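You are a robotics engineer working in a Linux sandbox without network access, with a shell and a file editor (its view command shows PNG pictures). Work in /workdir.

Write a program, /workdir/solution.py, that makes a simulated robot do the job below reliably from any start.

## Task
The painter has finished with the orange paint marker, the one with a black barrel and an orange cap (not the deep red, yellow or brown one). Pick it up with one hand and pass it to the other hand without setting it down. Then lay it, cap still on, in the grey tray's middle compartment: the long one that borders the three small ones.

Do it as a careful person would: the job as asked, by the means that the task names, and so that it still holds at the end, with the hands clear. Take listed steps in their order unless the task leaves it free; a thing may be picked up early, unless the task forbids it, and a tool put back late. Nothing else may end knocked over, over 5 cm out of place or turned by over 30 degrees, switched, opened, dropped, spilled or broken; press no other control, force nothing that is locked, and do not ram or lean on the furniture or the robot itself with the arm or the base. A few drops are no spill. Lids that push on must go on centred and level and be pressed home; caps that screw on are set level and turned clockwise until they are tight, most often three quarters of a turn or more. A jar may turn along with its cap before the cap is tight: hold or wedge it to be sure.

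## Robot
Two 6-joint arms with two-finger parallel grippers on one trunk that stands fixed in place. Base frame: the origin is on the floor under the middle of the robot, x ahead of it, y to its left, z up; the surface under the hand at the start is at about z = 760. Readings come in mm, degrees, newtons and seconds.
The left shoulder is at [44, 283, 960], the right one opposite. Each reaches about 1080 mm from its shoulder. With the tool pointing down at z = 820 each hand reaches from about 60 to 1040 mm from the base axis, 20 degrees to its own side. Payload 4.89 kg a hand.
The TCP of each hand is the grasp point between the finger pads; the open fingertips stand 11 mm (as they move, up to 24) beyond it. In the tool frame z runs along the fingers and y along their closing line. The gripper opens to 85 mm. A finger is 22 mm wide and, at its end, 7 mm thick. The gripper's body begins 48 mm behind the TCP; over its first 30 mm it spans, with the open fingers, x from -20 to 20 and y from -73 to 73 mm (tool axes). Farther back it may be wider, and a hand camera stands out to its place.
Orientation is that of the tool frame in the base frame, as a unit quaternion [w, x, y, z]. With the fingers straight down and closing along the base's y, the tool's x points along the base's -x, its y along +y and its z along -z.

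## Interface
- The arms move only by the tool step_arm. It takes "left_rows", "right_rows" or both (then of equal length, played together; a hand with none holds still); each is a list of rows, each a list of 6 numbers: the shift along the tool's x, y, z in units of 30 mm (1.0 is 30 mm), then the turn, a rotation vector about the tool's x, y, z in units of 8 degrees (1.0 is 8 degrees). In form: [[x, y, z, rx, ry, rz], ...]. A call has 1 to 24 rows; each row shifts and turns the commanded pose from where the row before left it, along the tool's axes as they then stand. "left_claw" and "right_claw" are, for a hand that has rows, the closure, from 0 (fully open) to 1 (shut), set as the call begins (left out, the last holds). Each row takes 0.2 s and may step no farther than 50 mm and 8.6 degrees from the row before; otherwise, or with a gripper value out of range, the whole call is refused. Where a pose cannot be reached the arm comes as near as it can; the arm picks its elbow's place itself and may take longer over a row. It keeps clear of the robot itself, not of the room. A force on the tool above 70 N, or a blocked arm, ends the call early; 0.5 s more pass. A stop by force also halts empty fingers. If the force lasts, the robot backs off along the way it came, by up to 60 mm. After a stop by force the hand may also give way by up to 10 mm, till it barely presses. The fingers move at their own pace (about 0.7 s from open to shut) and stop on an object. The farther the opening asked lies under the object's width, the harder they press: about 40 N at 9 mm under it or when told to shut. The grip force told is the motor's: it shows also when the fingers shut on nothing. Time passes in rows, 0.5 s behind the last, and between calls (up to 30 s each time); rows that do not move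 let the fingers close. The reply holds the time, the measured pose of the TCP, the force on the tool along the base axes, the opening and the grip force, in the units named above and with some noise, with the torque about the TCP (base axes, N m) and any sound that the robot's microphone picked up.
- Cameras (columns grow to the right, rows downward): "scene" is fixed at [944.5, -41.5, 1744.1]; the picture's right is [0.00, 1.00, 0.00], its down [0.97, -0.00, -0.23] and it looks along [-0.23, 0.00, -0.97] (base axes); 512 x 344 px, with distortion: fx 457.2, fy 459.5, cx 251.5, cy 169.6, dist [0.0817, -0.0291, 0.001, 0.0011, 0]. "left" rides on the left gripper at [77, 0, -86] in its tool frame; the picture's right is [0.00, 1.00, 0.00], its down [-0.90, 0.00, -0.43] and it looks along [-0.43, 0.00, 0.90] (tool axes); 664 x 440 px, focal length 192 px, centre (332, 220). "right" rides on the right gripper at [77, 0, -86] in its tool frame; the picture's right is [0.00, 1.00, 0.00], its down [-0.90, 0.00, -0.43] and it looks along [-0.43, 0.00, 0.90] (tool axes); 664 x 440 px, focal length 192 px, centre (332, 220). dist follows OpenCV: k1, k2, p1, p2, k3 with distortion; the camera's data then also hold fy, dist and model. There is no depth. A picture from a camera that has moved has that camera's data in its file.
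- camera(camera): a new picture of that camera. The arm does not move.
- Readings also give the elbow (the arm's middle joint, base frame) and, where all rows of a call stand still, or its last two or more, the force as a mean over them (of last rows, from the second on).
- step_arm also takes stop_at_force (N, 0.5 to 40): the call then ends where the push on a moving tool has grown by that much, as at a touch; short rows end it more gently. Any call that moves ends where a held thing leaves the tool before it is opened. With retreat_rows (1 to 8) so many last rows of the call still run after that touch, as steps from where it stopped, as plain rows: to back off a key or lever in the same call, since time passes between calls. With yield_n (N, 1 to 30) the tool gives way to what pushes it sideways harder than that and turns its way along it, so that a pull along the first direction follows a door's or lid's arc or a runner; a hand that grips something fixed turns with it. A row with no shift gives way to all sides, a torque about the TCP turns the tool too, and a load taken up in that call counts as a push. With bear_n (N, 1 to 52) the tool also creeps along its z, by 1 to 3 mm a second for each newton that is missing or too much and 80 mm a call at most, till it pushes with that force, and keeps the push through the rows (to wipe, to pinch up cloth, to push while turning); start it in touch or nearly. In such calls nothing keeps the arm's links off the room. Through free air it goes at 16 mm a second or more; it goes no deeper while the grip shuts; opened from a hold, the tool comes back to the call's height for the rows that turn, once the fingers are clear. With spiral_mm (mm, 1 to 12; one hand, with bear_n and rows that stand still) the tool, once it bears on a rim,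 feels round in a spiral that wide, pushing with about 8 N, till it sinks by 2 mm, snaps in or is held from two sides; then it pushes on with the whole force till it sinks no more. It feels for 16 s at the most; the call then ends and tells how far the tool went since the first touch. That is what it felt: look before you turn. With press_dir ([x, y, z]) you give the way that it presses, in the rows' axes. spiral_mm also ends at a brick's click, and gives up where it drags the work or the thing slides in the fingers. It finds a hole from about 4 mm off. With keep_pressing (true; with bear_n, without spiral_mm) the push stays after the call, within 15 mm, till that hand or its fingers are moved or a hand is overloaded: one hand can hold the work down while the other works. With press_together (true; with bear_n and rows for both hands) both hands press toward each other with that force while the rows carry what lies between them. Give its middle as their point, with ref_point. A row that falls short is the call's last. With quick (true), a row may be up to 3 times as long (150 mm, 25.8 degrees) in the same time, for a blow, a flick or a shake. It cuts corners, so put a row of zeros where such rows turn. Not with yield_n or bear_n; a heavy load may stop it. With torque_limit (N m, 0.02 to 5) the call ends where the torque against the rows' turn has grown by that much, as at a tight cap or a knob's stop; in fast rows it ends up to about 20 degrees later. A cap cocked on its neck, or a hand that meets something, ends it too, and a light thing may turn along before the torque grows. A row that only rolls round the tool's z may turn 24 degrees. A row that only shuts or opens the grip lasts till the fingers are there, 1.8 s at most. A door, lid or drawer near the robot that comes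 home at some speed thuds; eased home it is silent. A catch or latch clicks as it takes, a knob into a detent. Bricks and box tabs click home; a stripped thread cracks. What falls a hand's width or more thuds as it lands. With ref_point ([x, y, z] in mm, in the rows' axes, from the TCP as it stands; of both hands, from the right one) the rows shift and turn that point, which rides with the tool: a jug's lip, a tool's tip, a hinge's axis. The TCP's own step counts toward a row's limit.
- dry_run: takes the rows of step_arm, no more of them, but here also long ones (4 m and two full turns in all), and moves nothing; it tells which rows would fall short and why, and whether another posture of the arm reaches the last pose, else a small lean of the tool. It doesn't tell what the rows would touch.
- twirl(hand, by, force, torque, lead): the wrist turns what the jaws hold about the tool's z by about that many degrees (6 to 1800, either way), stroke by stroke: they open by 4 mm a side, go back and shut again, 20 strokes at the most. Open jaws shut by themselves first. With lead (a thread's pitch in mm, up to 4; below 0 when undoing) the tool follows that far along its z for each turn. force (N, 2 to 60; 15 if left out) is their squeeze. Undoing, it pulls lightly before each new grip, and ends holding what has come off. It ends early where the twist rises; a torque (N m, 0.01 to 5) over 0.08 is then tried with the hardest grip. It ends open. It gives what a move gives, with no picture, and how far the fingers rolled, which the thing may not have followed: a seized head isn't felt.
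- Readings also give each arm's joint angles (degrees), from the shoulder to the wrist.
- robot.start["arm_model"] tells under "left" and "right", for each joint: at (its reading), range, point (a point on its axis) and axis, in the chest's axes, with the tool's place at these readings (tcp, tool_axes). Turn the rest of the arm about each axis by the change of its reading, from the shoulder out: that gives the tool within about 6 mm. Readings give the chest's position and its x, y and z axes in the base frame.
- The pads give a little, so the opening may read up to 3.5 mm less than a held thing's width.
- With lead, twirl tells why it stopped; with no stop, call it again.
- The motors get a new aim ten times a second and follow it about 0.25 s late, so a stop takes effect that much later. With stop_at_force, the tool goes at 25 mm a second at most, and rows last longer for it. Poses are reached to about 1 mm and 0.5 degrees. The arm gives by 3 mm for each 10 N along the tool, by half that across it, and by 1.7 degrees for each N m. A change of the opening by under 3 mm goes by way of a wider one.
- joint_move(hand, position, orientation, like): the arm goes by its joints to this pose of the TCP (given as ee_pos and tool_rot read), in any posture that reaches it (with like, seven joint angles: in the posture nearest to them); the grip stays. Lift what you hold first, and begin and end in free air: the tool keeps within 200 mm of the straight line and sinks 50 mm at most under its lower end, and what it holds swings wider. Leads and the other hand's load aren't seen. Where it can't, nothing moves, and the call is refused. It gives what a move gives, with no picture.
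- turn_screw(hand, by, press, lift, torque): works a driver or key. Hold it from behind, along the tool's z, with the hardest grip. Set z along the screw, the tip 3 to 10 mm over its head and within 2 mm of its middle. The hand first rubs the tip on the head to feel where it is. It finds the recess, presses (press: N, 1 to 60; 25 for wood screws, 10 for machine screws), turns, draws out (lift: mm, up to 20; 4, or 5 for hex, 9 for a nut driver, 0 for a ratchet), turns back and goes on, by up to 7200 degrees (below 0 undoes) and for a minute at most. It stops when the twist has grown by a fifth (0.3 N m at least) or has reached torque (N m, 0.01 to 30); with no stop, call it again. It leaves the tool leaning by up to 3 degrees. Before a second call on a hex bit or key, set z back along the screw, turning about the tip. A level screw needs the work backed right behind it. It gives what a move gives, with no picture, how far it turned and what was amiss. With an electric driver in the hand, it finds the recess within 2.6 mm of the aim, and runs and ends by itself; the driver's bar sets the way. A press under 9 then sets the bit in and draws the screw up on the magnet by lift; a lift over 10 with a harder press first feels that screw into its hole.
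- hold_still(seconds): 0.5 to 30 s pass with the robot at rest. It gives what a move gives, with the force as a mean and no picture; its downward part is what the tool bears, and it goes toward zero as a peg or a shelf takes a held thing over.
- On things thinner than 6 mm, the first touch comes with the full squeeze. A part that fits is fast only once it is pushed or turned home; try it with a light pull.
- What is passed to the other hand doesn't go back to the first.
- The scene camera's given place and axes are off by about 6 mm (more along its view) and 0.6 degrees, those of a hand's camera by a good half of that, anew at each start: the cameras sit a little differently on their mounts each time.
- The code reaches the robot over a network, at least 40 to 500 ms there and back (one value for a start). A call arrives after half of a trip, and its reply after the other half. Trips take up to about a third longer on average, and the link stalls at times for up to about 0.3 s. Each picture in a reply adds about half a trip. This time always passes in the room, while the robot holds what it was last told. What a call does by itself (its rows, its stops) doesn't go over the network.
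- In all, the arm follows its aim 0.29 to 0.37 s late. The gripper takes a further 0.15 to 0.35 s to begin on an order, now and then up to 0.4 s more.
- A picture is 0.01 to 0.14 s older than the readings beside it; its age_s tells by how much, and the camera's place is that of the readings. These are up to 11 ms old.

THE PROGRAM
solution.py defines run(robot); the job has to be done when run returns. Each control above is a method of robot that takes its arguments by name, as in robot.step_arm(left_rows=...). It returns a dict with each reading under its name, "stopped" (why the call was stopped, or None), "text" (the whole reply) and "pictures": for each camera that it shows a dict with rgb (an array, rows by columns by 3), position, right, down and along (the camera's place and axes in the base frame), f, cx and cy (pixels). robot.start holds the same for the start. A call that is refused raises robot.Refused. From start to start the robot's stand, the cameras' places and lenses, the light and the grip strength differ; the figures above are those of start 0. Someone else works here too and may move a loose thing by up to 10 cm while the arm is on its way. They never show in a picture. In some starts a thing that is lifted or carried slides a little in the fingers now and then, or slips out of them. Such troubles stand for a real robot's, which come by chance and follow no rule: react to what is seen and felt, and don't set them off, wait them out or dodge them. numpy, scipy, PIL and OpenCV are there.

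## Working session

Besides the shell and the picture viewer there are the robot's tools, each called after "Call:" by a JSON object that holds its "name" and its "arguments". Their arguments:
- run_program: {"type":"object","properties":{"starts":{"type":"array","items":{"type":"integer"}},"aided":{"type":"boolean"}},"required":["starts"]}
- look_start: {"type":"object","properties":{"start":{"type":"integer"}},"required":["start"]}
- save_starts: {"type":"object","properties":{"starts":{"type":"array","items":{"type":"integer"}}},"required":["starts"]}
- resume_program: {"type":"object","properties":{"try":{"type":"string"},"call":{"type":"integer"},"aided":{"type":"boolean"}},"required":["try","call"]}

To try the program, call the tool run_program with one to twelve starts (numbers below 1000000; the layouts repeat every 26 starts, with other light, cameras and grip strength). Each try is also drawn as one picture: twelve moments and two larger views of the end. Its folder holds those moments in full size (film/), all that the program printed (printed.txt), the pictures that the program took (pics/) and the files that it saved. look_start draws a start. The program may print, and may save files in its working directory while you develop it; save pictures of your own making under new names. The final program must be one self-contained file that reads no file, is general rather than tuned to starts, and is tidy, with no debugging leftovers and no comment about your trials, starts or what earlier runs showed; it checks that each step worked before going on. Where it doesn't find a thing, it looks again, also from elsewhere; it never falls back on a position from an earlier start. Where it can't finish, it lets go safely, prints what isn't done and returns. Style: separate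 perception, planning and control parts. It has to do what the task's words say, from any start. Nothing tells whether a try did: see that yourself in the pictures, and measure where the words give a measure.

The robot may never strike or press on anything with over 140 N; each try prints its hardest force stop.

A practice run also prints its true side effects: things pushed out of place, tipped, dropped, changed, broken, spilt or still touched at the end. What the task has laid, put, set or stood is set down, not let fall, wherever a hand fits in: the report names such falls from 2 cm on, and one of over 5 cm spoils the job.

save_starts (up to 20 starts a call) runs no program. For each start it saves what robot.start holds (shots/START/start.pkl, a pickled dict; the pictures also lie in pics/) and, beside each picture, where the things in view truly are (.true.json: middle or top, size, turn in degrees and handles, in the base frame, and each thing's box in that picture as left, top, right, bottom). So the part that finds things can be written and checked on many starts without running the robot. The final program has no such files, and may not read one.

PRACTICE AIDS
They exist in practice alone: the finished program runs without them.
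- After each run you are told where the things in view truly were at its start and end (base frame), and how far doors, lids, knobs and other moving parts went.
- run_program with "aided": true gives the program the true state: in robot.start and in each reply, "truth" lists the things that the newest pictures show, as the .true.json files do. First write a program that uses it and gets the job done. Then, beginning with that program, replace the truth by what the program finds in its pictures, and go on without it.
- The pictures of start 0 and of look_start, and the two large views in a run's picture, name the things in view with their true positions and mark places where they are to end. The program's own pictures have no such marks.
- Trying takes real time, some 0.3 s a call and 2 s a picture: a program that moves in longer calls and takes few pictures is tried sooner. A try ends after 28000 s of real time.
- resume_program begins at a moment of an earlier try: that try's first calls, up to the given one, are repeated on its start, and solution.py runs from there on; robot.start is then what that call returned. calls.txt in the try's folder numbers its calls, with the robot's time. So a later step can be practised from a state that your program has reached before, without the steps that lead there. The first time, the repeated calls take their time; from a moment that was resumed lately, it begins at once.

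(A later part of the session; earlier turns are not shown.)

View /workdir/dev/m0.png

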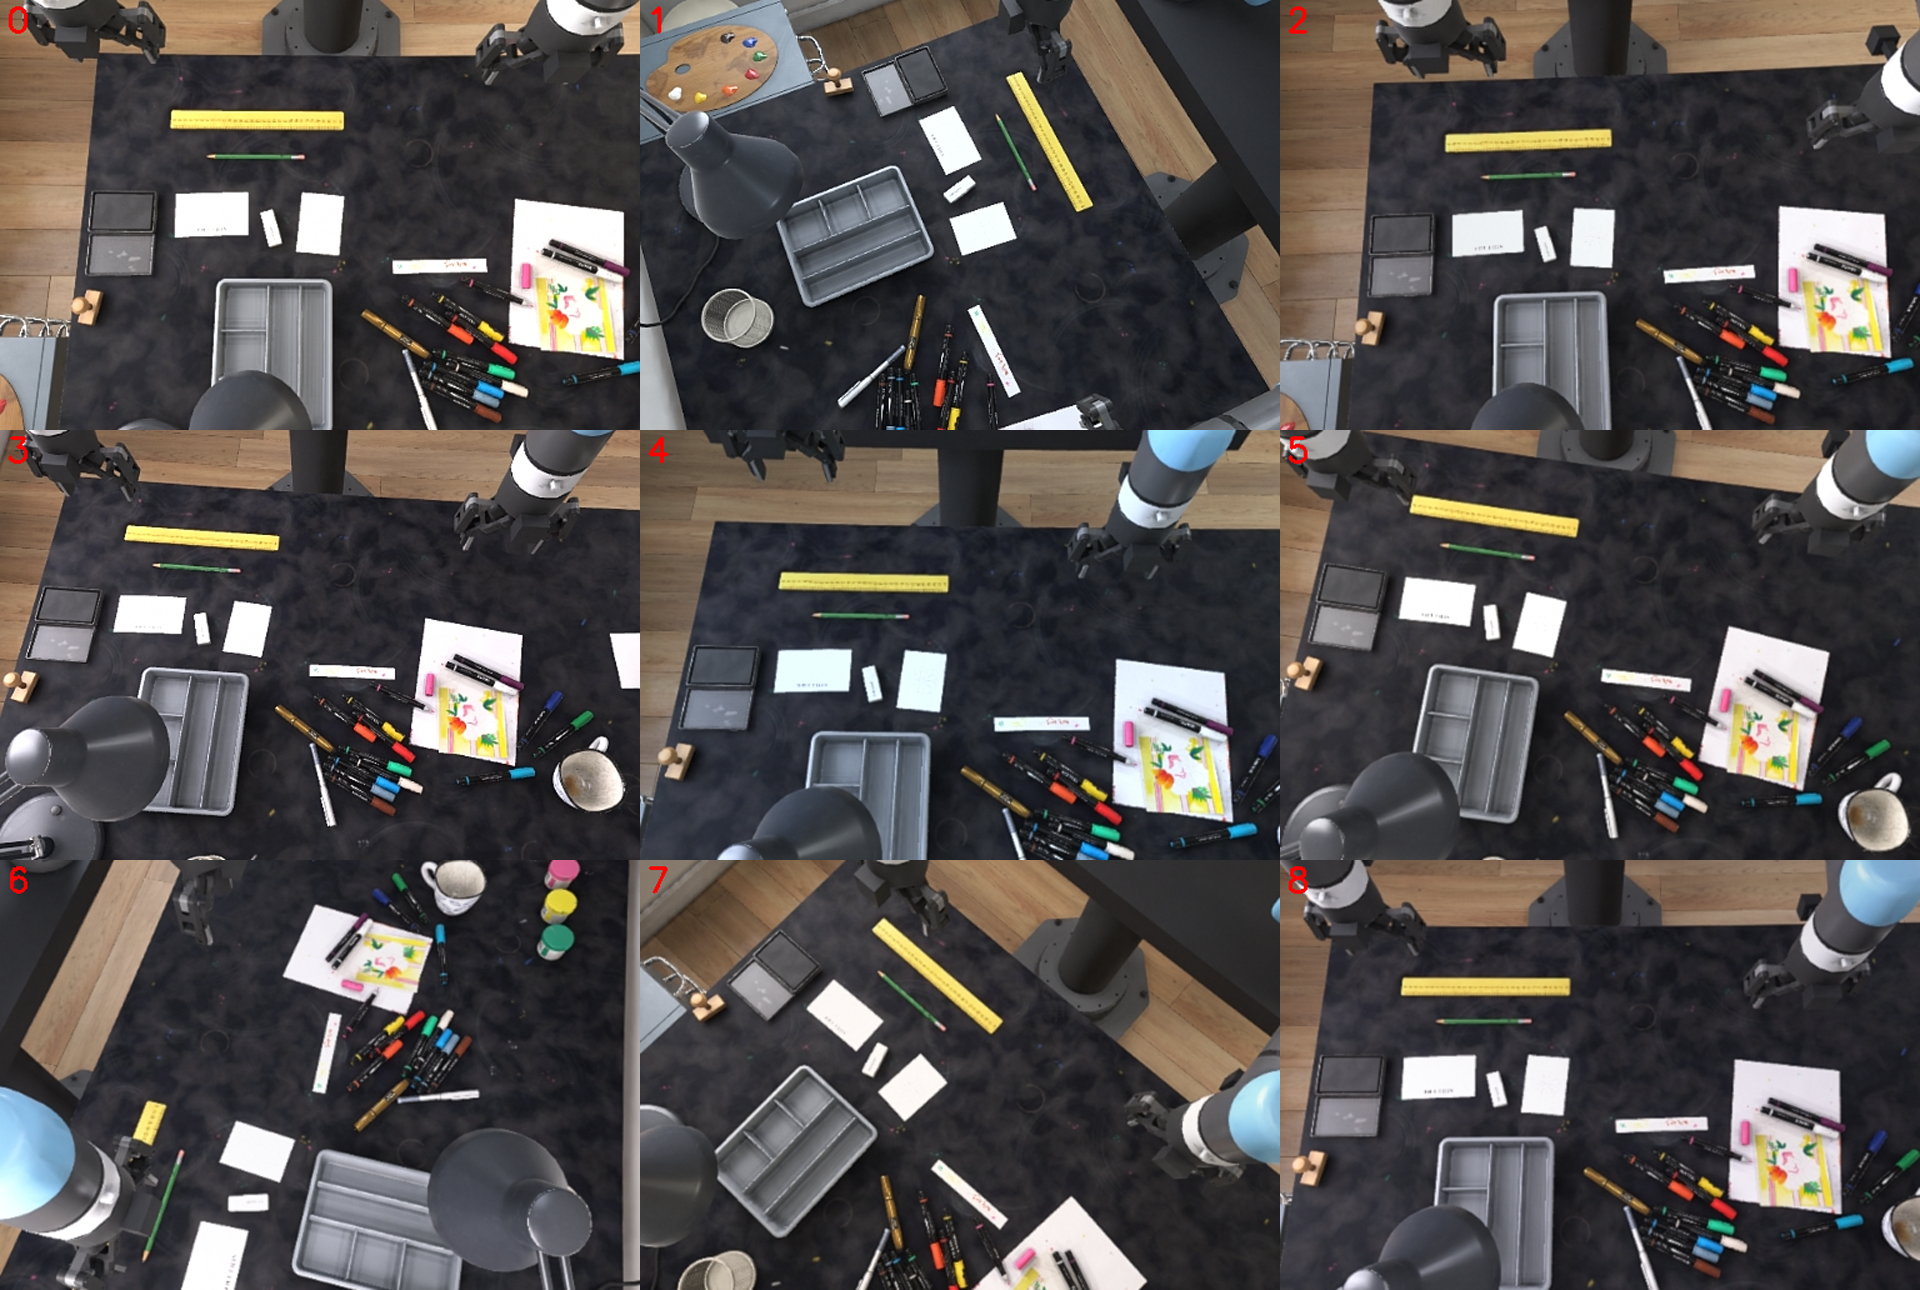

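View /workdir/dev/m9.png

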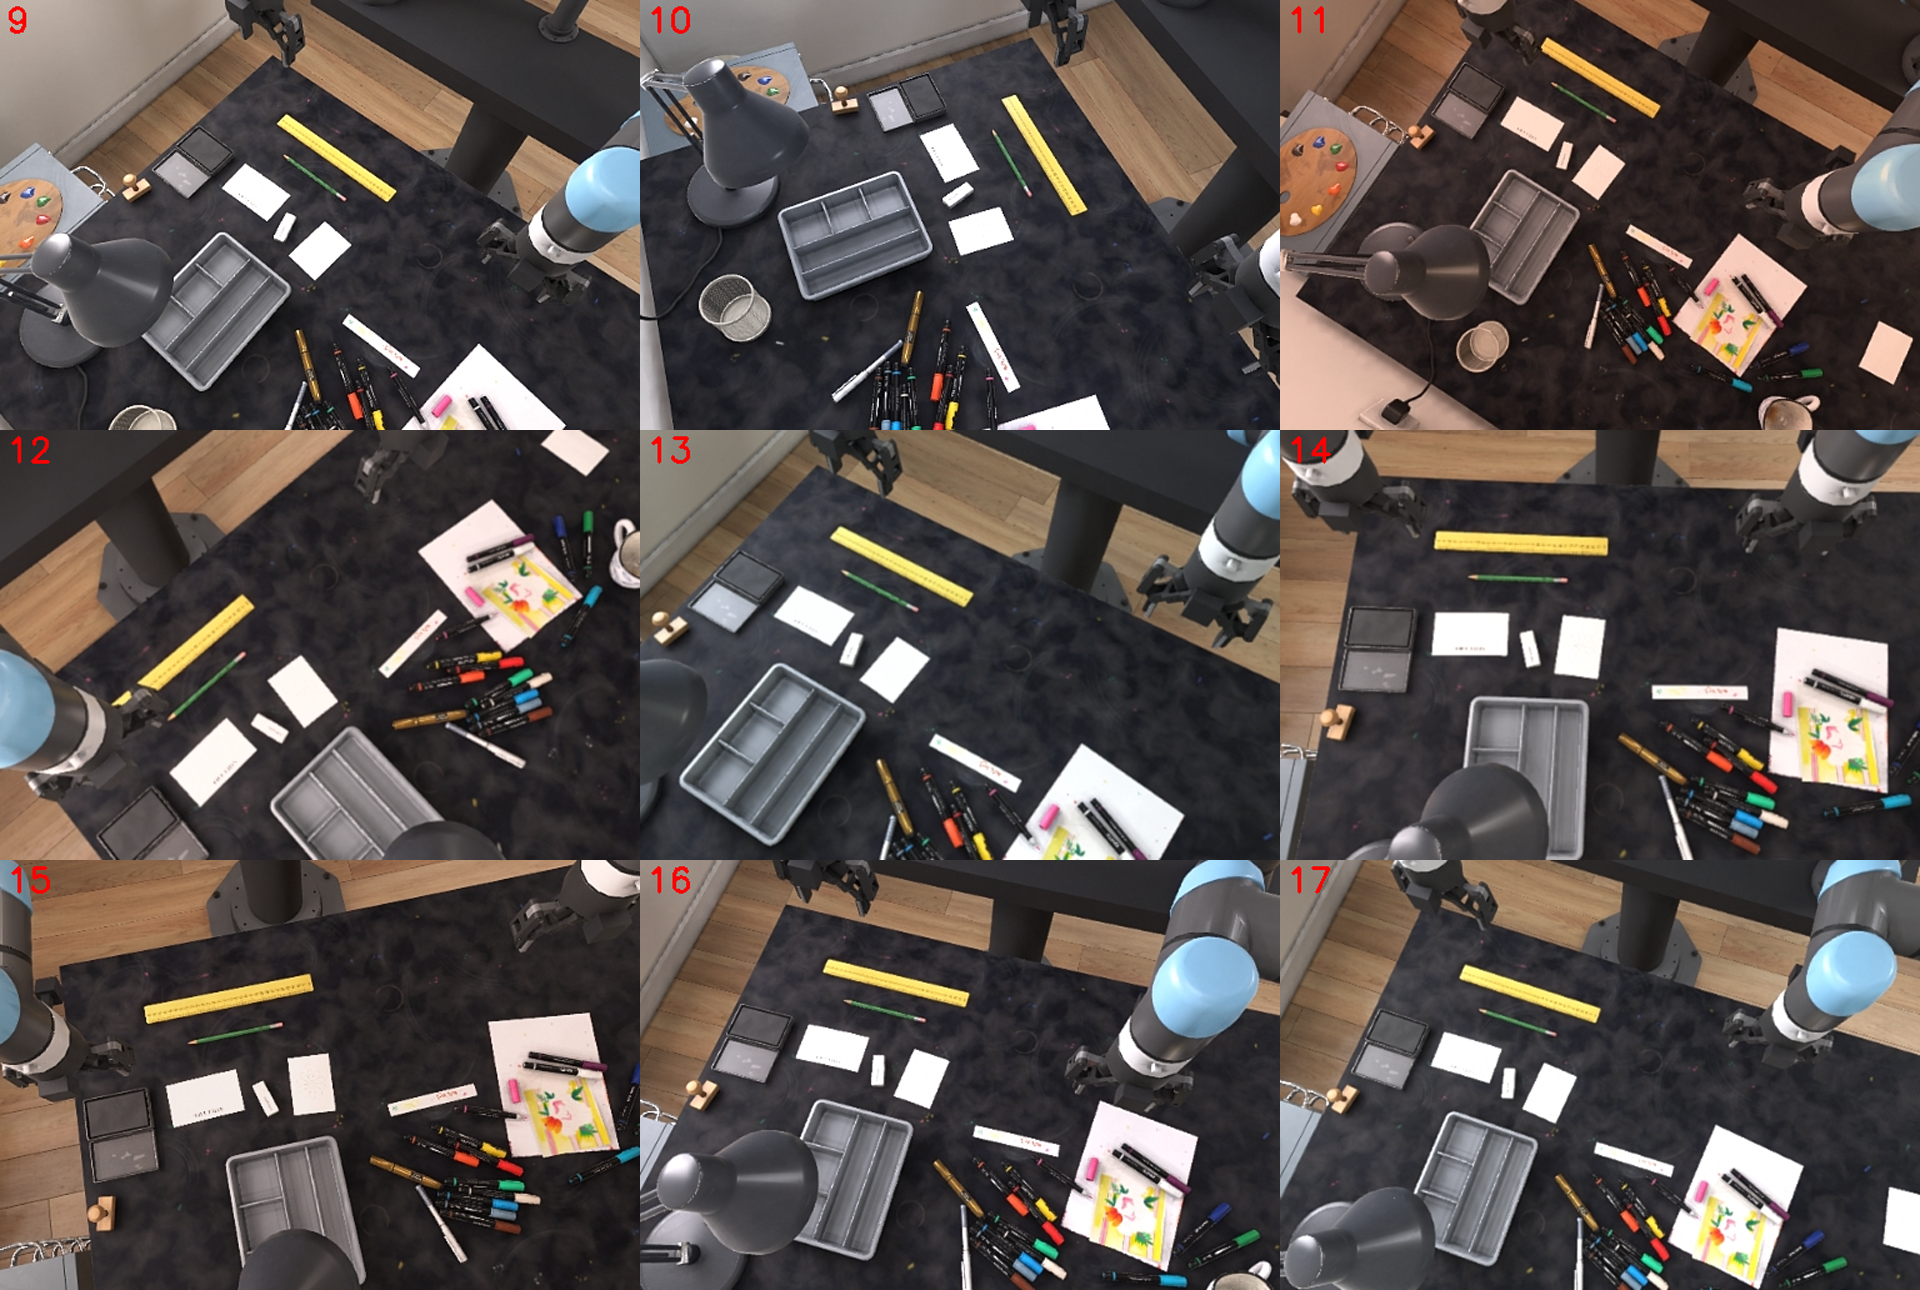

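View /workdir/dev/m18.png

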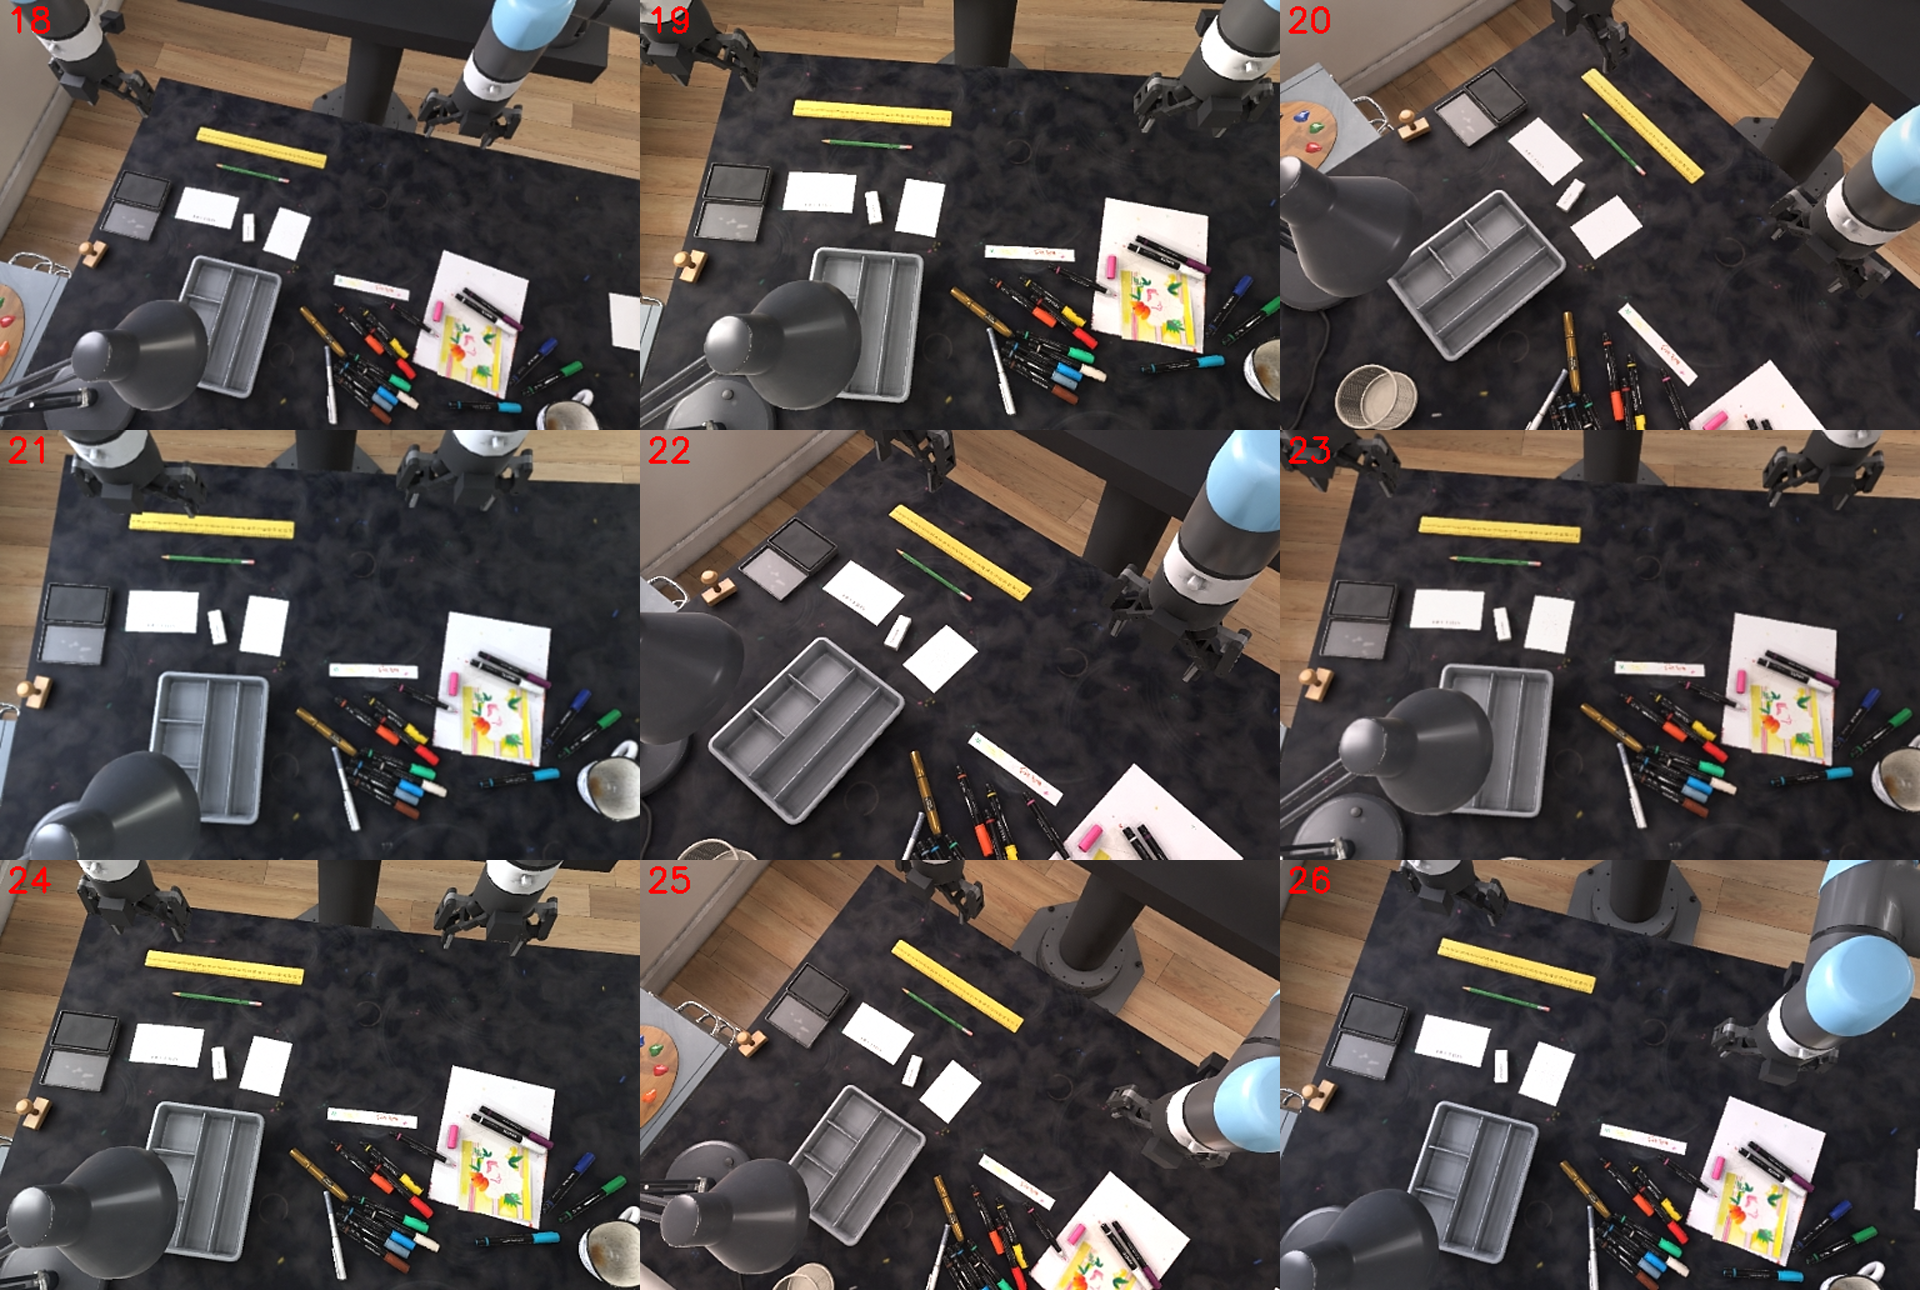

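```bash
cd /workdir; cat > dev/m2.py <<'E'
import pickle,json,cv2,numpy as np
ims=[]
for s in (1,11):
    d=pickle.load(open(f'shots/{s}/start.pkl','rb'))
    ims.append(np.hstack([cv2.resize(d['pictures'][c]['rgb'][:,:,::-1],None,fx=1.45,fy=1.45,interpolation=cv2.INTER_CUBIC) for c in ('right','left')]))
cv2.imwrite('dev/a.png',np.vstack(ims))
names={}
for s in range(0,40,5):
  for c in ['scene','left','right']:
    for x in json.load(open(f'shots/{s}/pics/000_{c}.true.json'))['things']:
        if s in (0,5,10,15,20,25): names[x['name']]=x
for k,x in names.items(): print(k,{a:b for a,b in x.items() if a not in('name','box')})
for s in range(40):
    d=pickle.load(open(f'shots/{s}/start.pkl','rb'))
    print(s,[ (c,d['pictures'][c]['rgb'].shape[:2],d['pictures'][c]['f'],d['pictures'][c]['cx'],d['pictures'][c].get('dist') is not None) for c in ('scene','left','right')], d['left_tool_rot'],d['left_grip_width'])
E
python3 dev/m2.py
```

```text
orange paint marker {'centre': [898.0, 156.0, 767.0], 'size': [12.0, 12.0, 124.0], 'yaw': -123.0, 'tilt': 89, 'foot_top_z': [760.0, 774.0]}
tray {'top': [960.0, -94.0, 764.0], 'size': [212.0, 42.0], 'yaw': 0.0}
drawing pencil {'centre': [620.0, -150.0, 764.0], 'size': [172.0, 8.0, 8.0], 'yaw': -90.0, 'tilt': 0, 'foot_top_z': [760.0, 768.0]}
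ruler {'centre': [550.0, -150.0, 761.0], 'size': [312.0, 34.0, 3.0], 'yaw': -90.0, 'tilt': 0, 'foot_top_z': [760.0, 763.0]}
title card {'centre': [725.0, -225.0, 762.0], 'corners': [[765.0, -287.0, 760.0], [761.0, -160.0, 760.0], [685.0, -163.0, 760.0], [689.0, -290.0, 760.0]], 'top_z': 763.0}
ink pad {'centre': [760.0, -375.0, 768.0], 'size': [110.0, 144.0, 16.0], 'yaw': -90.0, 'tilt': 0, 'foot_top_z': [760.0, 776.0]}
paper test strip {'centre': [812.0, 169.0, 761.0], 'corners': [[826.0, 90.0, 760.0], [820.0, 248.0, 760.0], [799.0, 248.0, 760.0], [804.0, 90.0, 760.0]], 'top_z': 762.0}
pink marker cap {'centre': [828.0, 311.0, 768.0], 'size': [15.0, 14.0, 40.0], 'yaw': 147.0, 'tilt': 90, 'foot_top_z': [760.0, 776.0]}
eraser {'centre': [750.0, -120.0, 766.0], 'size': [62.0, 22.0, 12.0], 'yaw': -164.0, 'tilt': 0, 'foot_top_z': [760.0, 772.0]}
pink paint marker {'centre': [856.0, 261.0, 766.0], 'size': [12.0, 12.0, 124.0], 'yaw': -110.0, 'tilt': 90, 'foot_top_z': [760.0, 773.0]}
plum paint marker {'centre': [794.0, 412.0, 767.0], 'size': [12.0, 12.0, 124.0], 'yaw': -125.0, 'tilt': 89, 'foot_top_z': [760.0, 774.0]}
white paint marker {'centre': [808.0, 399.0, 768.0], 'size': [12.0, 12.0, 124.0], 'yaw': -155.0, 'tilt': 89, 'foot_top_z': [761.0, 774.0]}
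stained backing sheet {'centre': [826.0, 380.0, 760.0], 'corners': [[959.0, 455.0, 760.0], [716.0, 485.0, 760.0], [694.0, 305.0, 761.0], [937.0, 275.0, 761.0]], 'top_z': 762.0}
yellow paint marker {'centre': [893.0, 206.0, 767.0], 'size': [12.0, 12.0, 124.0], 'yaw': -123.0, 'tilt': 89, 'foot_top_z': [760.0, 774.0]}
daisy sketch card {'centre': [740.0, -35.0, 762.0], 'corners': [[795.0, -3.0, 760.0], [691.0, 6.0, 760.0], [684.0, -67.0, 760.0], [789.0, -76.0, 760.0]], 'top_z': 763.0}
wooden stamp {'centre': [885.0, -415.0, 791.0], 'size': [54.0, 27.0, 62.0], 'yaw': -10.0, 'tilt': 0, 'foot_top_z': [760.0, 822.0]}
plum marker cap {'centre': [813.0, 457.0, 769.0], 'size': [15.0, 14.0, 40.0], 'yaw': -126.0, 'tilt': 89, 'foot_top_z': [761.0, 777.0]}
white marker cap {'centre': [825.0, 444.0, 769.0], 'size': [15.0, 14.0, 40.0], 'yaw': -155.0, 'tilt': 89, 'foot_top_z': [761.0, 777.0]}
flower painting {'centre': [868.0, 384.0, 762.0], 'corners': [[948.0, 326.0, 763.0], [948.0, 441.0, 766.0], [789.0, 442.0, 761.0], [789.0, 326.0, 761.0]], 'top_z': 766.0}
0 [('scene', (344, 512), 457.2, 251.5, True), ('left', (440, 664), 191.8, 332.0, False), ('right', (440, 664), 191.8, 332.0, False)] [0.0, 0.0, 1.0, 0.0] 85.3
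1 [('scene', (344, 512), 440.7, 251.5, True), ('left', (440, 664), 191.8, 332.0, False), ('right', (440, 664), 191.8, 332.0, False)] [0.0, 0.0, 1.0, 0.0] 85.4
2 [('scene', (344, 512), 448.1, 251.5, True), ('left', (440, 664), 191.8, 332.0, False), ('right', (440, 664), 191.8, 332.0, False)] [0.0, 0.0, 1.0, 0.0] 84.9
3 [('scene', (344, 512), 421.4, 251.5, True), ('left', (440, 664), 191.8, 332.0, False), ('right', (440, 664), 191.8, 332.0, False)] [0.0, 0.0, 1.0, 0.0] 85.6
4 [('scene', (344, 512), 452.5, 251.5, True), ('left', (440, 664), 191.8, 332.0, False), ('right', (440, 664), 191.8, 332.0, False)] [0.0, 0.0, 1.0, 0.0] 85.3
5 [('scene', (344, 512), 443.2, 251.5, True), ('left', (440, 664), 191.8, 332.0, False), ('right', (440, 664), 191.8, 332.0, False)] [0.0, 0.0, 1.0, 0.0] 85.3
6 [('scene', (344, 512), 437.2, 251.5, True), ('left', (440, 664), 191.8, 332.0, False), ('right', (440, 664), 191.8, 332.0, False)] [0.0, 0.0, 1.0, 0.0] 85.5
7 [('scene', (344, 512), 427.9, 251.5, True), ('left', (440, 664), 191.8, 332.0, False), ('right', (440, 664), 191.8, 332.0, False)] [0.0, 0.0, 1.0, 0.0] 85.1
8 [('scene', (344, 512), 457.2, 251.5, True), ('left', (440, 664), 191.8, 332.0, False), ('right', (440, 664), 191.8, 332.0, False)] [0.0, 0.0, 1.0, 0.0] 85.1
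9 [('scene', (344, 512), 398.6, 251.5, True), ('left', (440, 664), 191.8, 332.0, False), ('right', (440, 664), 191.8, 332.0, False)] [0.0, 0.0, 1.0, 0.0] 85.1
10 [('scene', (344, 512), 430.2, 251.5, True), ('left', (440, 664), 191.8, 332.0, False), ('right', (440, 664), 191.8, 332.0, False)] [0.0, 0.0, 1.0, 0.0] 85.0
11 [('scene', (344, 512), 336.7, 251.5, True), ('left', (440, 664), 191.8, 332.0, False), ('right', (440, 664), 191.8, 332.0, False)] [0.0, 0.0, 1.0, 0.0] 84.9
12 [('scene', (344, 512), 435.4, 251.5, True), ('left', (440, 664), 191.8, 332.0, False), ('right', (440, 664), 191.8, 332.0, False)] [0.0, 0.0, 1.0, 0.0] 85.4
13 [('scene', (344, 512), 457.2, 251.5, True), ('left', (440, 664), 191.8, 332.0, False), ('right', (440, 664), 191.8, 332.0, False)] [0.0, 0.0, 1.0, 0.0] 85.1
14 [('scene', (344, 512), 457.2, 251.5, True), ('left', (440, 664), 191.8, 332.0, False), ('right', (440, 664), 191.8, 332.0, False)] [0.0, 0.0, 1.0, 0.0] 85.2
15 [('scene', (344, 512), 457.2, 251.5, True), ('left', (440, 664), 191.8, 332.0, False), ('right', (440, 664), 191.8, 332.0, False)] [0.0, 0.0, 1.0, 0.0] 85.0
16 [('scene', (344, 512), 409.4, 251.5, True), ('left', (440, 664), 191.8, 332.0, False), ('right', (440, 664), 191.8, 332.0, False)] [0.0, 0.0, 1.0, 0.0] 85.0
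17 [('scene', (344, 512), 392.5, 251.5, True), ('left', (440, 664), 191.8, 332.0, False), ('right', (440, 664), 191.8, 332.0, False)] [0.0, 0.0, 1.0, 0.0] 85.3
18 [('scene', (344, 512), 366.4, 251.5, True), ('left', (440, 664), 191.8, 332.0, False), ('right', (440, 664), 191.8, 332.0, False)] [0.0, 0.0, 1.0, 0.0] 85.2
19 [('scene', (344, 512), 440.7, 251.5, True), ('left', (440, 664), 191.8, 332.0, False), ('right', (440, 664), 191.8, 332.0, False)] [0.0, 0.0, 1.0, 0.0] 85.0
20 [('scene', (344, 512), 430.2, 251.5, True), ('left', (440, 664), 191.8, 332.0, False), ('right', (440, 664), 191.8, 332.0, False)] [0.0, 0.0, 1.0, 0.0] 85.2
21 [('scene', (344, 512), 406.6, 251.5, True), ('left', (440, 664), 191.8, 332.0, False), ('right', (440, 664), 191.8, 332.0, False)] [0.0, 0.0, 1.0, 0.0] 85.2
22 [('scene', (344, 512), 454.3, 251.5, True), ('left', (440, 664), 191.8, 332.0, False), ('right', (440, 664), 191.8, 332.0, False)] [0.0, 0.0, 1.0, 0.0] 84.9
23 [('scene', (344, 512), 457.2, 251.5, True), ('left', (440, 664), 191.8, 332.0, False), ('right', (440, 664), 191.8, 332.0, False)] [0.0, 0.0, 1.0, 0.0] 85.1
24 [('scene', (344, 512), 425.8, 251.5, True), ('left', (440, 664), 191.8, 332.0, False), ('right', (440, 664), 191.8, 332.0, False)] [0.0, 0.0, 1.0, 0.0] 85.2
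25 [('scene', (344, 512), 393.7, 251.5, True), ('left', (440, 664), 191.8, 332.0, False), ('right', (440, 664), 191.8, 332.0, False)] [0.0, 0.0, 1.0, 0.0] 85.3
26 [('scene', (344, 512), 415.2, 251.5, True), ('left', (440, 664), 191.8, 332.0, False), ('right', (440, 664), 191.8, 332.0, False)] [0.0, 0.0, 1.0, 0.0] 85.2
27 [('scene', (344, 512), 457.2, 251.5, True), ('left', (440, 664), 191.8, 332.0, False), ('right', (440, 664), 191.8, 332.0, False)] [0.0, 0.0, 1.0, 0.0] 85.0
28 [('scene', (344, 512), 457.2, 251.5, True), ('left', (440, 664), 191.8, 332.0, False), ('right', (440, 664), 191.8, 332.0, False)] [0.0, 0.0, 1.0, 0.0] 85.4
29 [('scene', (344, 512), 457.2, 251.5, True), ('left', (440, 664), 191.8, 332.0, False), ('right', (440, 664), 191.8, 332.0, False)] [0.0, 0.0, 1.0, 0.0] 85.4
30 [('scene', (344, 512), 457.2, 251.5, True), ('left', (440, 664), 191.8, 332.0, False), ('right', (440, 664), 191.8, 332.0, False)] [0.0, 0.0, 1.0, 0.0] 85.1
31 [('scene', (344, 512), 439.5, 251.5, True), ('left', (440, 664), 191.8, 332.0, False), ('right', (440, 664), 191.8, 332.0, False)] [0.0, 0.0, 1.0, 0.0] 85.4
32 [('scene', (344, 512), 457.2, 251.5, True), ('left', (440, 664), 191.8, 332.0, False), ('right', (440, 664), 191.8, 332.0, False)] [0.0, 0.0, 1.0, 0.0] 85.1
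33 [('scene', (344, 512), 457.2, 251.5, True), ('left', (440, 664), 191.8, 332.0, False), ('right', (440, 664), 191.8, 332.0, False)] [0.0, 0.0, 1.0, 0.0] 85.1
34 [('scene', (344, 512), 393.8, 251.5, True), ('left', (440, 664), 191.8, 332.0, False), ('right', (440, 664), 191.8, 332.0, False)] [0.0, 0.0, 1.0, 0.0] 85.1
35 [('scene', (344, 512), 405.7, 251.5, True), ('left', (440, 664), 191.8, 332.0, False), ('right', (440, 664), 191.8, 332.0, False)] [0.0, 0.0, 1.0, 0.0] 85.2
36 [('scene', (344, 512), 398.0, 251.5, True), ('left', (440, 664), 191.8, 332.0, False), ('right', (440, 664), 191.8, 332.0, False)] [0.0, 0.0, 1.0, 0.0] 85.3
37 [('scene', (344, 512), 457.2, 251.5, True), ('left', (440, 664), 191.8, 332.0, False), ('right', (440, 664), 191.8, 332.0, False)] [0.0, 0.0, 1.0, 0.0] 85.2
38 [('scene', (344, 512), 378.2, 251.5, True), ('left', (440, 664), 191.8, 332.0, False), ('right', (440, 664), 191.8, 332.0, False)] [0.0, 0.0, 1.0, 0.0] 85.2
39 [('scene', (344, 512), 391.8, 251.5, True), ('left', (440, 664), 191.8, 332.0, False), ('right', (440, 664), 191.8, 332.0, False)] [0.0, 0.0, 1.0, 0.0] 85.3
```

View /workdir/dev/a.png

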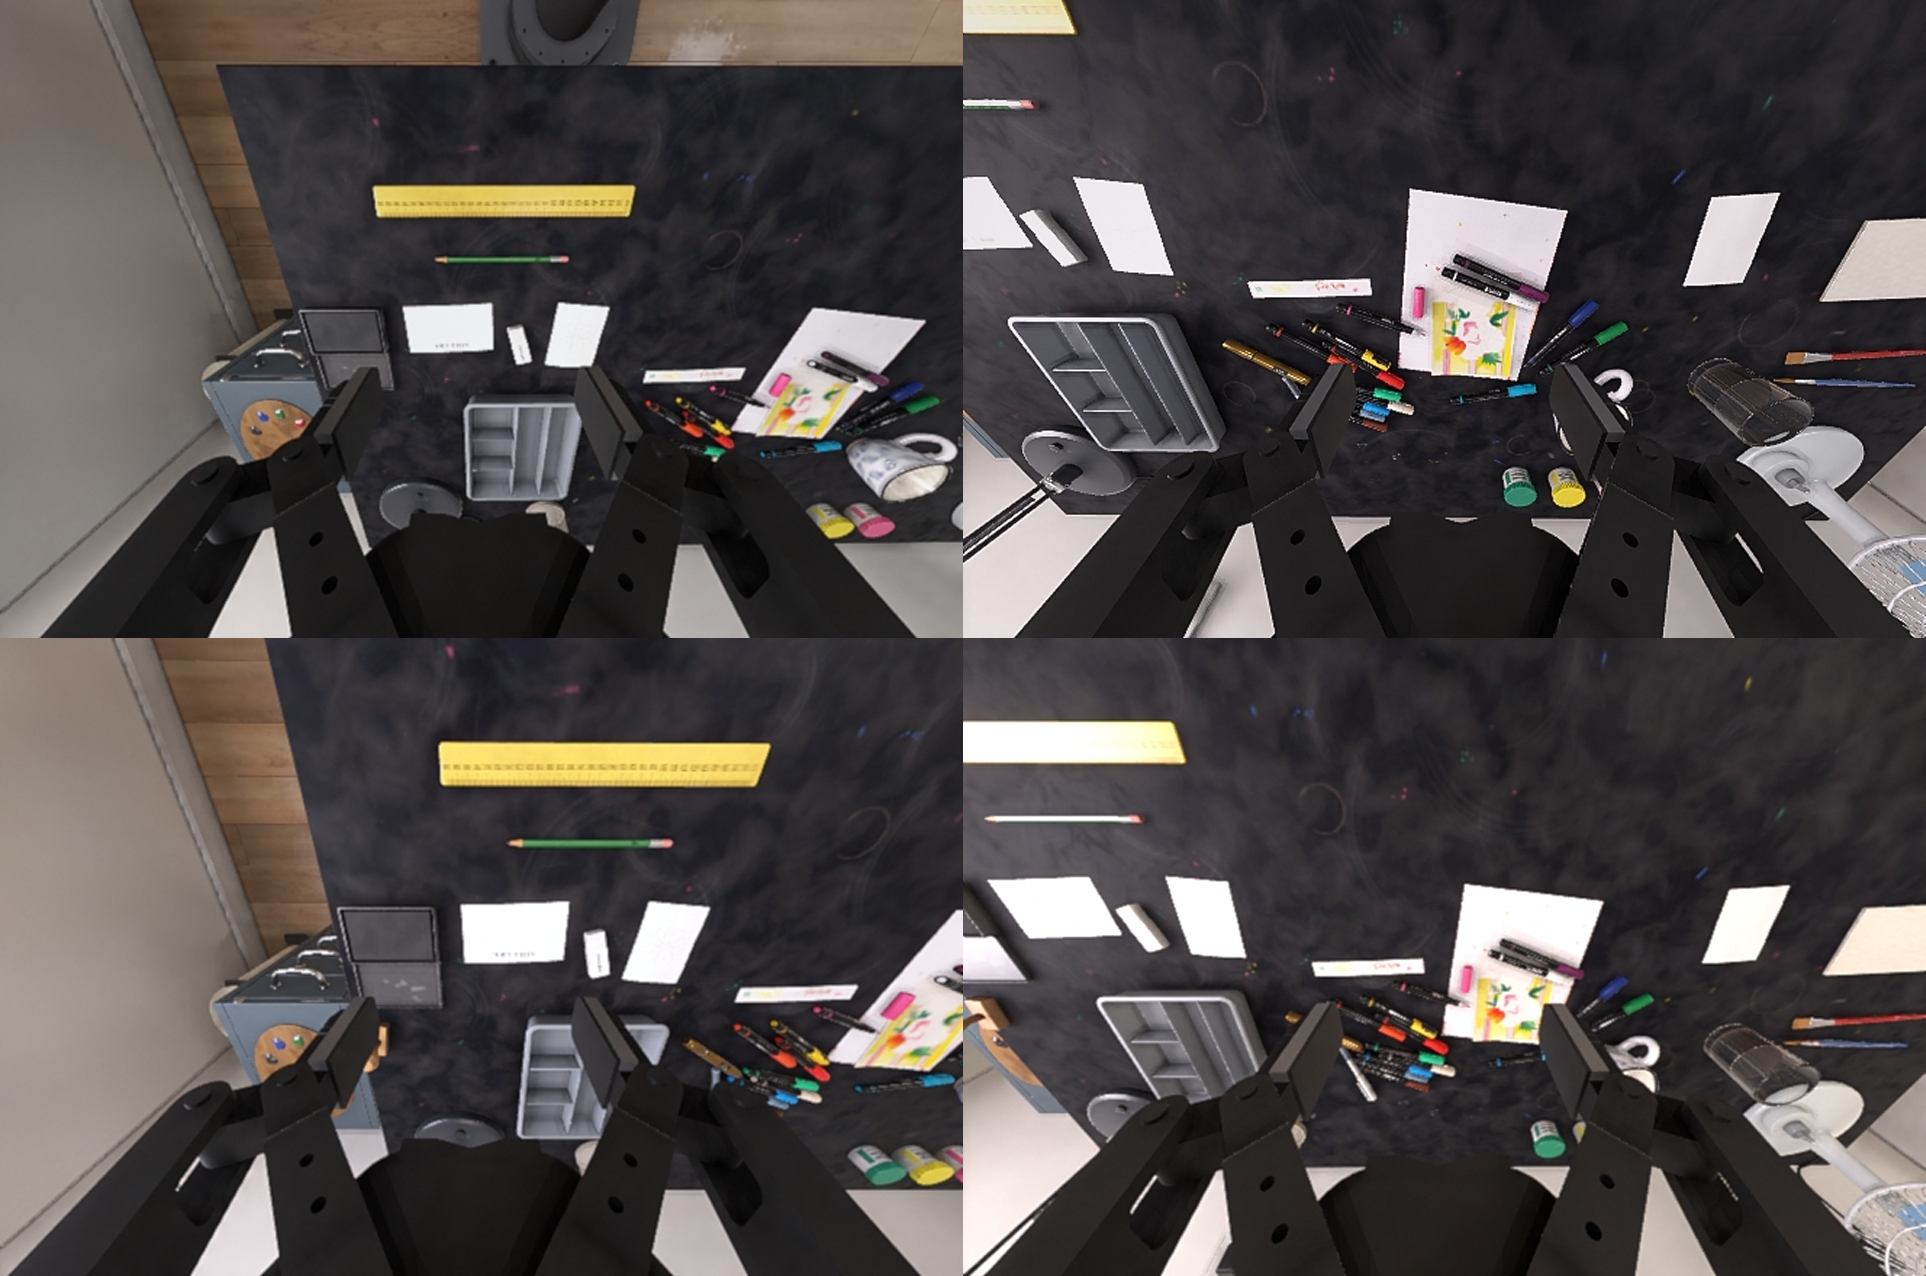

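```bash
cd /workdir; cat > dev/lamp.py <<'E'
import pickle,json,cv2,numpy as np
def ray(p,u,v):
    K=np.array([[p['f'],0,p['cx']],[0,p.get('fy',p['f']),p['cy']],[0,0,1]])
    xy=cv2.undistortPoints(np.array([[[u,v]]],float),K,p.get('dist'))[0,0]
    d=xy[0]*p['right']+xy[1]*p['down']+p['along']; return d/np.linalg.norm(d)
def tri(obs):
    A=np.zeros((3,3));b=np.zeros(3);L=[]
    for s,(u,v) in obs.items():
        p=pickle.load(open(f'shots/{s}/start.pkl','rb'))['pictures']['scene']
        t=[x for x in json.load(open(f'shots/{s}/pics/000_scene.true.json'))['things'] if x['name']=='tray'][0]['top']
        o=p['position']-np.array([t[0],t[1],0]); d=ray(p,u/1.25,v/1.25)
        M=np.eye(3)-np.outer(d,d);A+=M;b+=M@o;L.append((M,o,p))
    X=np.linalg.solve(A,b); print(X,[round(np.linalg.norm(M@(X-o)),1) for M,o,p in L],[round(((X-o)@p['along'])/p['f']/1.25,3) for M,o,p in L])
tri({3:(107,329),16:(116,332),19:(157,346),6:(499,340),24:(112,352),10:(115,132),18:(151,355),11:(162,272)})
tri({3:(35,328),16:(42,324),19:(90,343),6:(560,360),24:(38,356),10:(70,76),18:(95,359),11:(102,271)})
E
python3 dev/lamp.py
```

```text
[  79.28304242  -20.68479838 1104.8371882 ] [np.float64(10.8), np.float64(10.1), np.float64(16.1), np.float64(7.9), np.float64(13.9), np.float64(14.0), np.float64(11.6), np.float64(6.4)] [np.float64(1.126), np.float64(1.114), np.float64(1.082), np.float64(0.978), np.float64(1.06), np.float64(1.295), np.float64(1.293), np.float64(1.402)]
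[  95.18614631  -50.81880898 1193.35067442] [np.float64(12.2), np.float64(8.7), np.float64(9.4), np.float64(8.7), np.float64(13.8), np.float64(6.1), np.float64(8.1), np.float64(3.5)] [np.float64(0.961), np.float64(0.948), np.float64(0.923), np.float64(0.806), np.float64(0.896), np.float64(1.171), np.float64(1.106), np.float64(1.194)]
```

```bash
cd /workdir; cat > dev/lib0.py <<'E'
import pickle, numpy as np
from scipy.spatial.transform import Rotation as Rot
def pose(r,h):
    w,x,y,z=r[h+'_tool_rot']; return np.array(r[h+'_ee_pos'],float),Rot.from_quat([x,y,z,w]).as_matrix()
def ori(yaw=0,pitch=0,roll=0):
    # yaw about base z, roll about the heading, pitch: tool z leans ahead
    return Rot.from_euler('ZXY',[yaw,roll,180-pitch],degrees=True).as_matrix()
def rows(p0,R0,p1,R1,n):
    rv=Rot.from_matrix(R0.T@R1).as_rotvec(); out=[]
    for i in range(n):
        R=R0@Rot.from_rotvec(rv*i/n).as_matrix()
        out.append([float(v) for v in np.r_[R.T@(p1-p0)/n/30,np.degrees(rv)/n/8]])
    return out
class B:
    def __init__(s,robot): s.robot=robot; s.r=robot.start; s.n=0
    def go(s,mm=40,claw={},extra={},**tg):
        n=1
        for h,(p,R) in tg.items():
            p0,R0=pose(s.r,h)
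            n=max(n,int(np.ceil(np.linalg.norm(np.array(p)-p0)/mm)),int(np.ceil(np.degrees(Rot.from_matrix(R0.T@R).magnitude())/8)))
        kw=dict(extra)
        for h,(p,R) in tg.items():
            kw[h+'_rows']=rows(*pose(s.r,h),np.array(p,float),R,n)
            if h in claw: kw[h+'_claw']=claw[h]
        s.r=s.robot.step_arm(**kw)
        print('go',n,s.r['stopped'],s.r['clock'],list(s.r['pictures']))
        for h,(p,R) in tg.items():
            p0,R0=pose(s.r,h); print('  ',h,p0,'err',np.round(p0-p,1),round(np.degrees(Rot.from_matrix(R0.T@R).magnitude()),2),s.r[h+'_grip_width'],s.r[h+'_finger_force'],s.r[h+'_force'],s.r[h+'_joint angles'])
        return s.r
    def snap(s,c,tag):
        r=s.robot.camera(camera=c); s.r=r
        pickle.dump(r,open(f'{tag}.pkl','wb')); return r
E
cat dev/lib0.py > solution.py; cat >> solution.py <<'E'
def run(robot):
    b=B(robot)
    T={t['name']:t for t in robot.start['truth']}
    m=np.array(T['orange paint marker']['centre']); t=np.array(T['tray']['top'])
    a=np.array([np.cos(np.radians(57)),np.sin(np.radians(57)),0])
    r=b.go(left=(m+[-60,0,150],ori(0)),right=(t+[-150,0,150],ori(0,20)))
    print(r['text']); print(r.keys())
    r=b.snap('left','l0'); print(r['text']); print(r.keys()); b.snap('right','r0'); b.snap('scene','s0')
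    b.go(right=(t+[-60,0,110],ori(0,20)),left=(m-40*a+[0,0,100],ori(57)))
    b.snap('left','l1'); b.snap('right','r1');b.snap('scene','s1')
    b.go(right=(t+[-60,0,80],ori(0,20)),left=(m-40*a+[0,0,55],ori(57)),claw={'right':0.8})
    b.snap('left','l2'); b.snap('right','r2')
    b.go(right=(t+[-220,0,100],ori(0,60)),left=(m-45*a+[0,0,55],ori(57)),claw={'left':0.7,'right':0})
    b.snap('left','l3'); b.snap('right','r3')
    for c in (0.2,0.4,0.6,0.65,0.75,0.85,1.0):
        b.go(left=(m-45*a+[0,0,55],ori(57)),claw={'left':c})
    print(robot.dry_run(right_rows=[[0,0,5,0,0,0],[0,0,5,0,0,0]]))
E
```

```text
(no output)
```

Call:
{"name": "run_program", "arguments": {"starts": [0], "aided": true}}

```text
start 0: the program crashed; ended at 4 s after 4 calls; force stops 0; side effects: none; picture: runs/003_start0/film.png
truly, at the start (base frame, mm): orange paint marker middle [898.0, 156.0, 767.0], turned -123.0 degrees; tray top [960.0, -94.0, 764.0], turned 0.0 degrees; drawing pencil middle [620.0, -150.0, 764.0], turned -90.0 degrees; ruler middle [550.0, -150.0, 761.0], turned -90.0 degrees; title card middle [725.0, -225.0, 762.0]; ink pad middle [760.0, -375.0, 768.0], turned -90.0 degrees; paper test strip middle [812.0, 169.0, 761.0]; pink marker cap middle [828.0, 311.0, 768.0], turned 147.0 degrees; eraser middle [750.0, -120.0, 766.0], turned -164.0 degrees; pink paint marker middle [856.0, 261.0, 766.0], turned -110.0 degrees; plum paint marker middle [794.0, 412.0, 767.0], turned -125.0 degrees; white paint marker middle [808.0, 399.0, 768.0], turned -155.0 degrees; stained backing sheet middle [826.0, 380.0, 760.0]; yellow paint marker middle [893.0, 206.0, 767.0], turned -123.0 degrees; daisy sketch card middle [740.0, -35.0, 762.0]; wooden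 stamp middle [885.0, -415.0, 791.0], turned -10.0 degrees
truly, at the end (base frame, mm): orange paint marker middle [898.0, 156.0, 767.0], turned -123.0 degrees; tray top [960.0, -94.0, 764.0], turned 0.0 degrees; paper test strip middle [812.0, 169.0, 761.0]; eraser middle [750.0, -120.0, 766.0], turned -164.0 degrees; yellow paint marker middle [893.0, 206.0, 767.0], turned -123.0 degrees; daisy sketch card middle [740.0, -35.0, 762.0]; orange marker cap middle [924.0, 197.0, 767.0], turned -123.0 degrees; pink paint marker middle [856.0, 261.0, 766.0], turned -110.0 degrees; red paint marker middle [925.0, 225.0, 767.0], turned -126.0 degrees; gold metallic marker middle [928.0, 94.0, 767.0], turned -124.0 degrees; gold marker cap middle [902.0, 54.0, 768.0], turned -124.0 degrees; yellow marker cap middle [920.0, 246.0, 767.0], turned -123.0 degrees; green paint marker middle [969.0, 211.0, 767.0], turned -106.0 degrees; marker tray middle [960.0, -110.0, 777.0], turned 0.0 degrees; pink marker cap middle [828.0, 311.0, 768.0], turned 147.0 degrees; sky blue paint marker middle [992.0, 193.0, 767.0], turned -111.0 degrees
go 9 None 2.5 []
   left [837.5 156.8 917.7] err [-0.5  0.8  0.7] 0.11 85.3 0.0 [0.2, -0.6, -0.4] [9.3, 50.0, 0.0, 50.9, 100.7, 90.0, 9.3]
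   right [808.8 -93.  916. ] err [-1.2  1.   2. ] 0.32 85.3 0.0 [-0.3, -0.3, 0.2] [15.8, 41.6, 0.0, 73.7, 134.3, 95.5, 14.7]
clock: 2.5
left_ee_pos: [837.5, 156.8, 917.7]
left_tool_rot: [-0.001, 0.0, 1.0, 0.0]
left_force: [0.2, -0.6, -0.4]
left_ft_torque: [0.02, 0.0, 0.01]
left_grip_width: 85.3
left_finger_force: 0.0
left_joint angles: [9.3, 50.0, 0.0, 50.9, 100.7, 90.0, 9.3]
left_elbow: [378.8, 359.7, 1235.3]
right_ee_pos: [808.8, -93.0, 916.0]
right_tool_rot: [0.172, -0.001, 0.985, -0.002]
right_force: [-0.3, -0.3, 0.2]
right_ft_torque: [0.01, -0.04, 0.0]
right_grip_width: 85.3
right_finger_force: 0.0
right_joint angles: [15.8, 41.6, 0.0, 73.7, 134.3, 95.5, 14.7]
right_elbow: [329.2, -337.7, 1277.5]
left joints allow a turn about the tool's z of: [180.0, -160.0]
right joints allow a turn about the tool's z of: [160.0, -190.0]
chest position: [0.1, 0.0, 960.2]
chest axes: [[1.0, 0.0, 0.0002], [0.0, 1.0, 0.0001], [-0.0002, -0.0001, 1.0]]
dict_keys(['stopped', 'text', 'clock', 'left_ee_pos', 'left_tool_rot', 'left_force', 'left_ft_torque', 'left_grip_width', 'left_finger_force', 'left_joint angles', 'left_elbow', 'right_ee_pos', 'right_tool_rot', 'right_force', 'right_ft_torque', 'right_grip_width', 'right_finger_force', 'right_joint angles', 'right_elbow', "left joints allow a turn about the tool's z of", "right joints allow a turn about the tool's z of", 'chest position', 'chest axes', 'truth', 'pictures'])
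taken
dict_keys(['stopped', 'text', 'taken', 'truth', 'pictures'])
Traceback (most recent call last):
  File "solution.py", line 41, in run
    b.go(right=(t+[-60,0,110],ori(0,20)),left=(m-40*a+[0,0,100],ori(57)))
    ~~~~^^^^^^^^^^^^^^^^^^^^^^^^^^^^^^^^^^^^^^^^^^^^^^^^^^^^^^^^^^^^^^^^^
  File "solution.py", line 19, in go
    p0,R0=pose(s.r,h)
          ~~~~^^^^^^^
  File "solution.py", line 4, in pose
    w,x,y,z=r[h+'_tool_rot']; return np.array(r[h+'_ee_pos'],float),Rot.from_quat([x,y,z,w]).as_matrix()
            ~^^^^^^^^^^^^^^^
KeyError: 'right_tool_rot'
```

```bash
cd /workdir; sed -i 's/r=s.robot.camera(camera=c); s.r=r/r=dict(s.r); r.update(s.robot.camera(camera=c))/' dev/lib0.py solution.py; sed -i "/print(r\['text'\]); print(r.keys())$/d" solution.py; ls runs/003_start0 runs/003_start0/*/; cat runs/003_start0/calls.txt
```

```text
runs/003_start0:
calls.txt
film
film.png
l0.pkl
pics
printed.txt
r0.pkl
s0.pkl
solution.py

runs/003_start0/film/:
00_0s.png
01_0s.png
02_0s.png
03_3s.png
04_3s.png
05_3s.png
06_3s.png
07_3s.png
08_3s.png
09_4s.png
10_4s.png
11_4s.png

runs/003_start0/pics/:
000_left.json
000_left.png
000_right.json
000_right.png
000_scene.json
000_scene.png
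002_left.json
002_left.png
003_right.json
003_right.png
004_scene.json
004_scene.png
1 2.5 s step_arm
2 2.8 s camera
3 3.1 s camera
4 3.4 s camera
```

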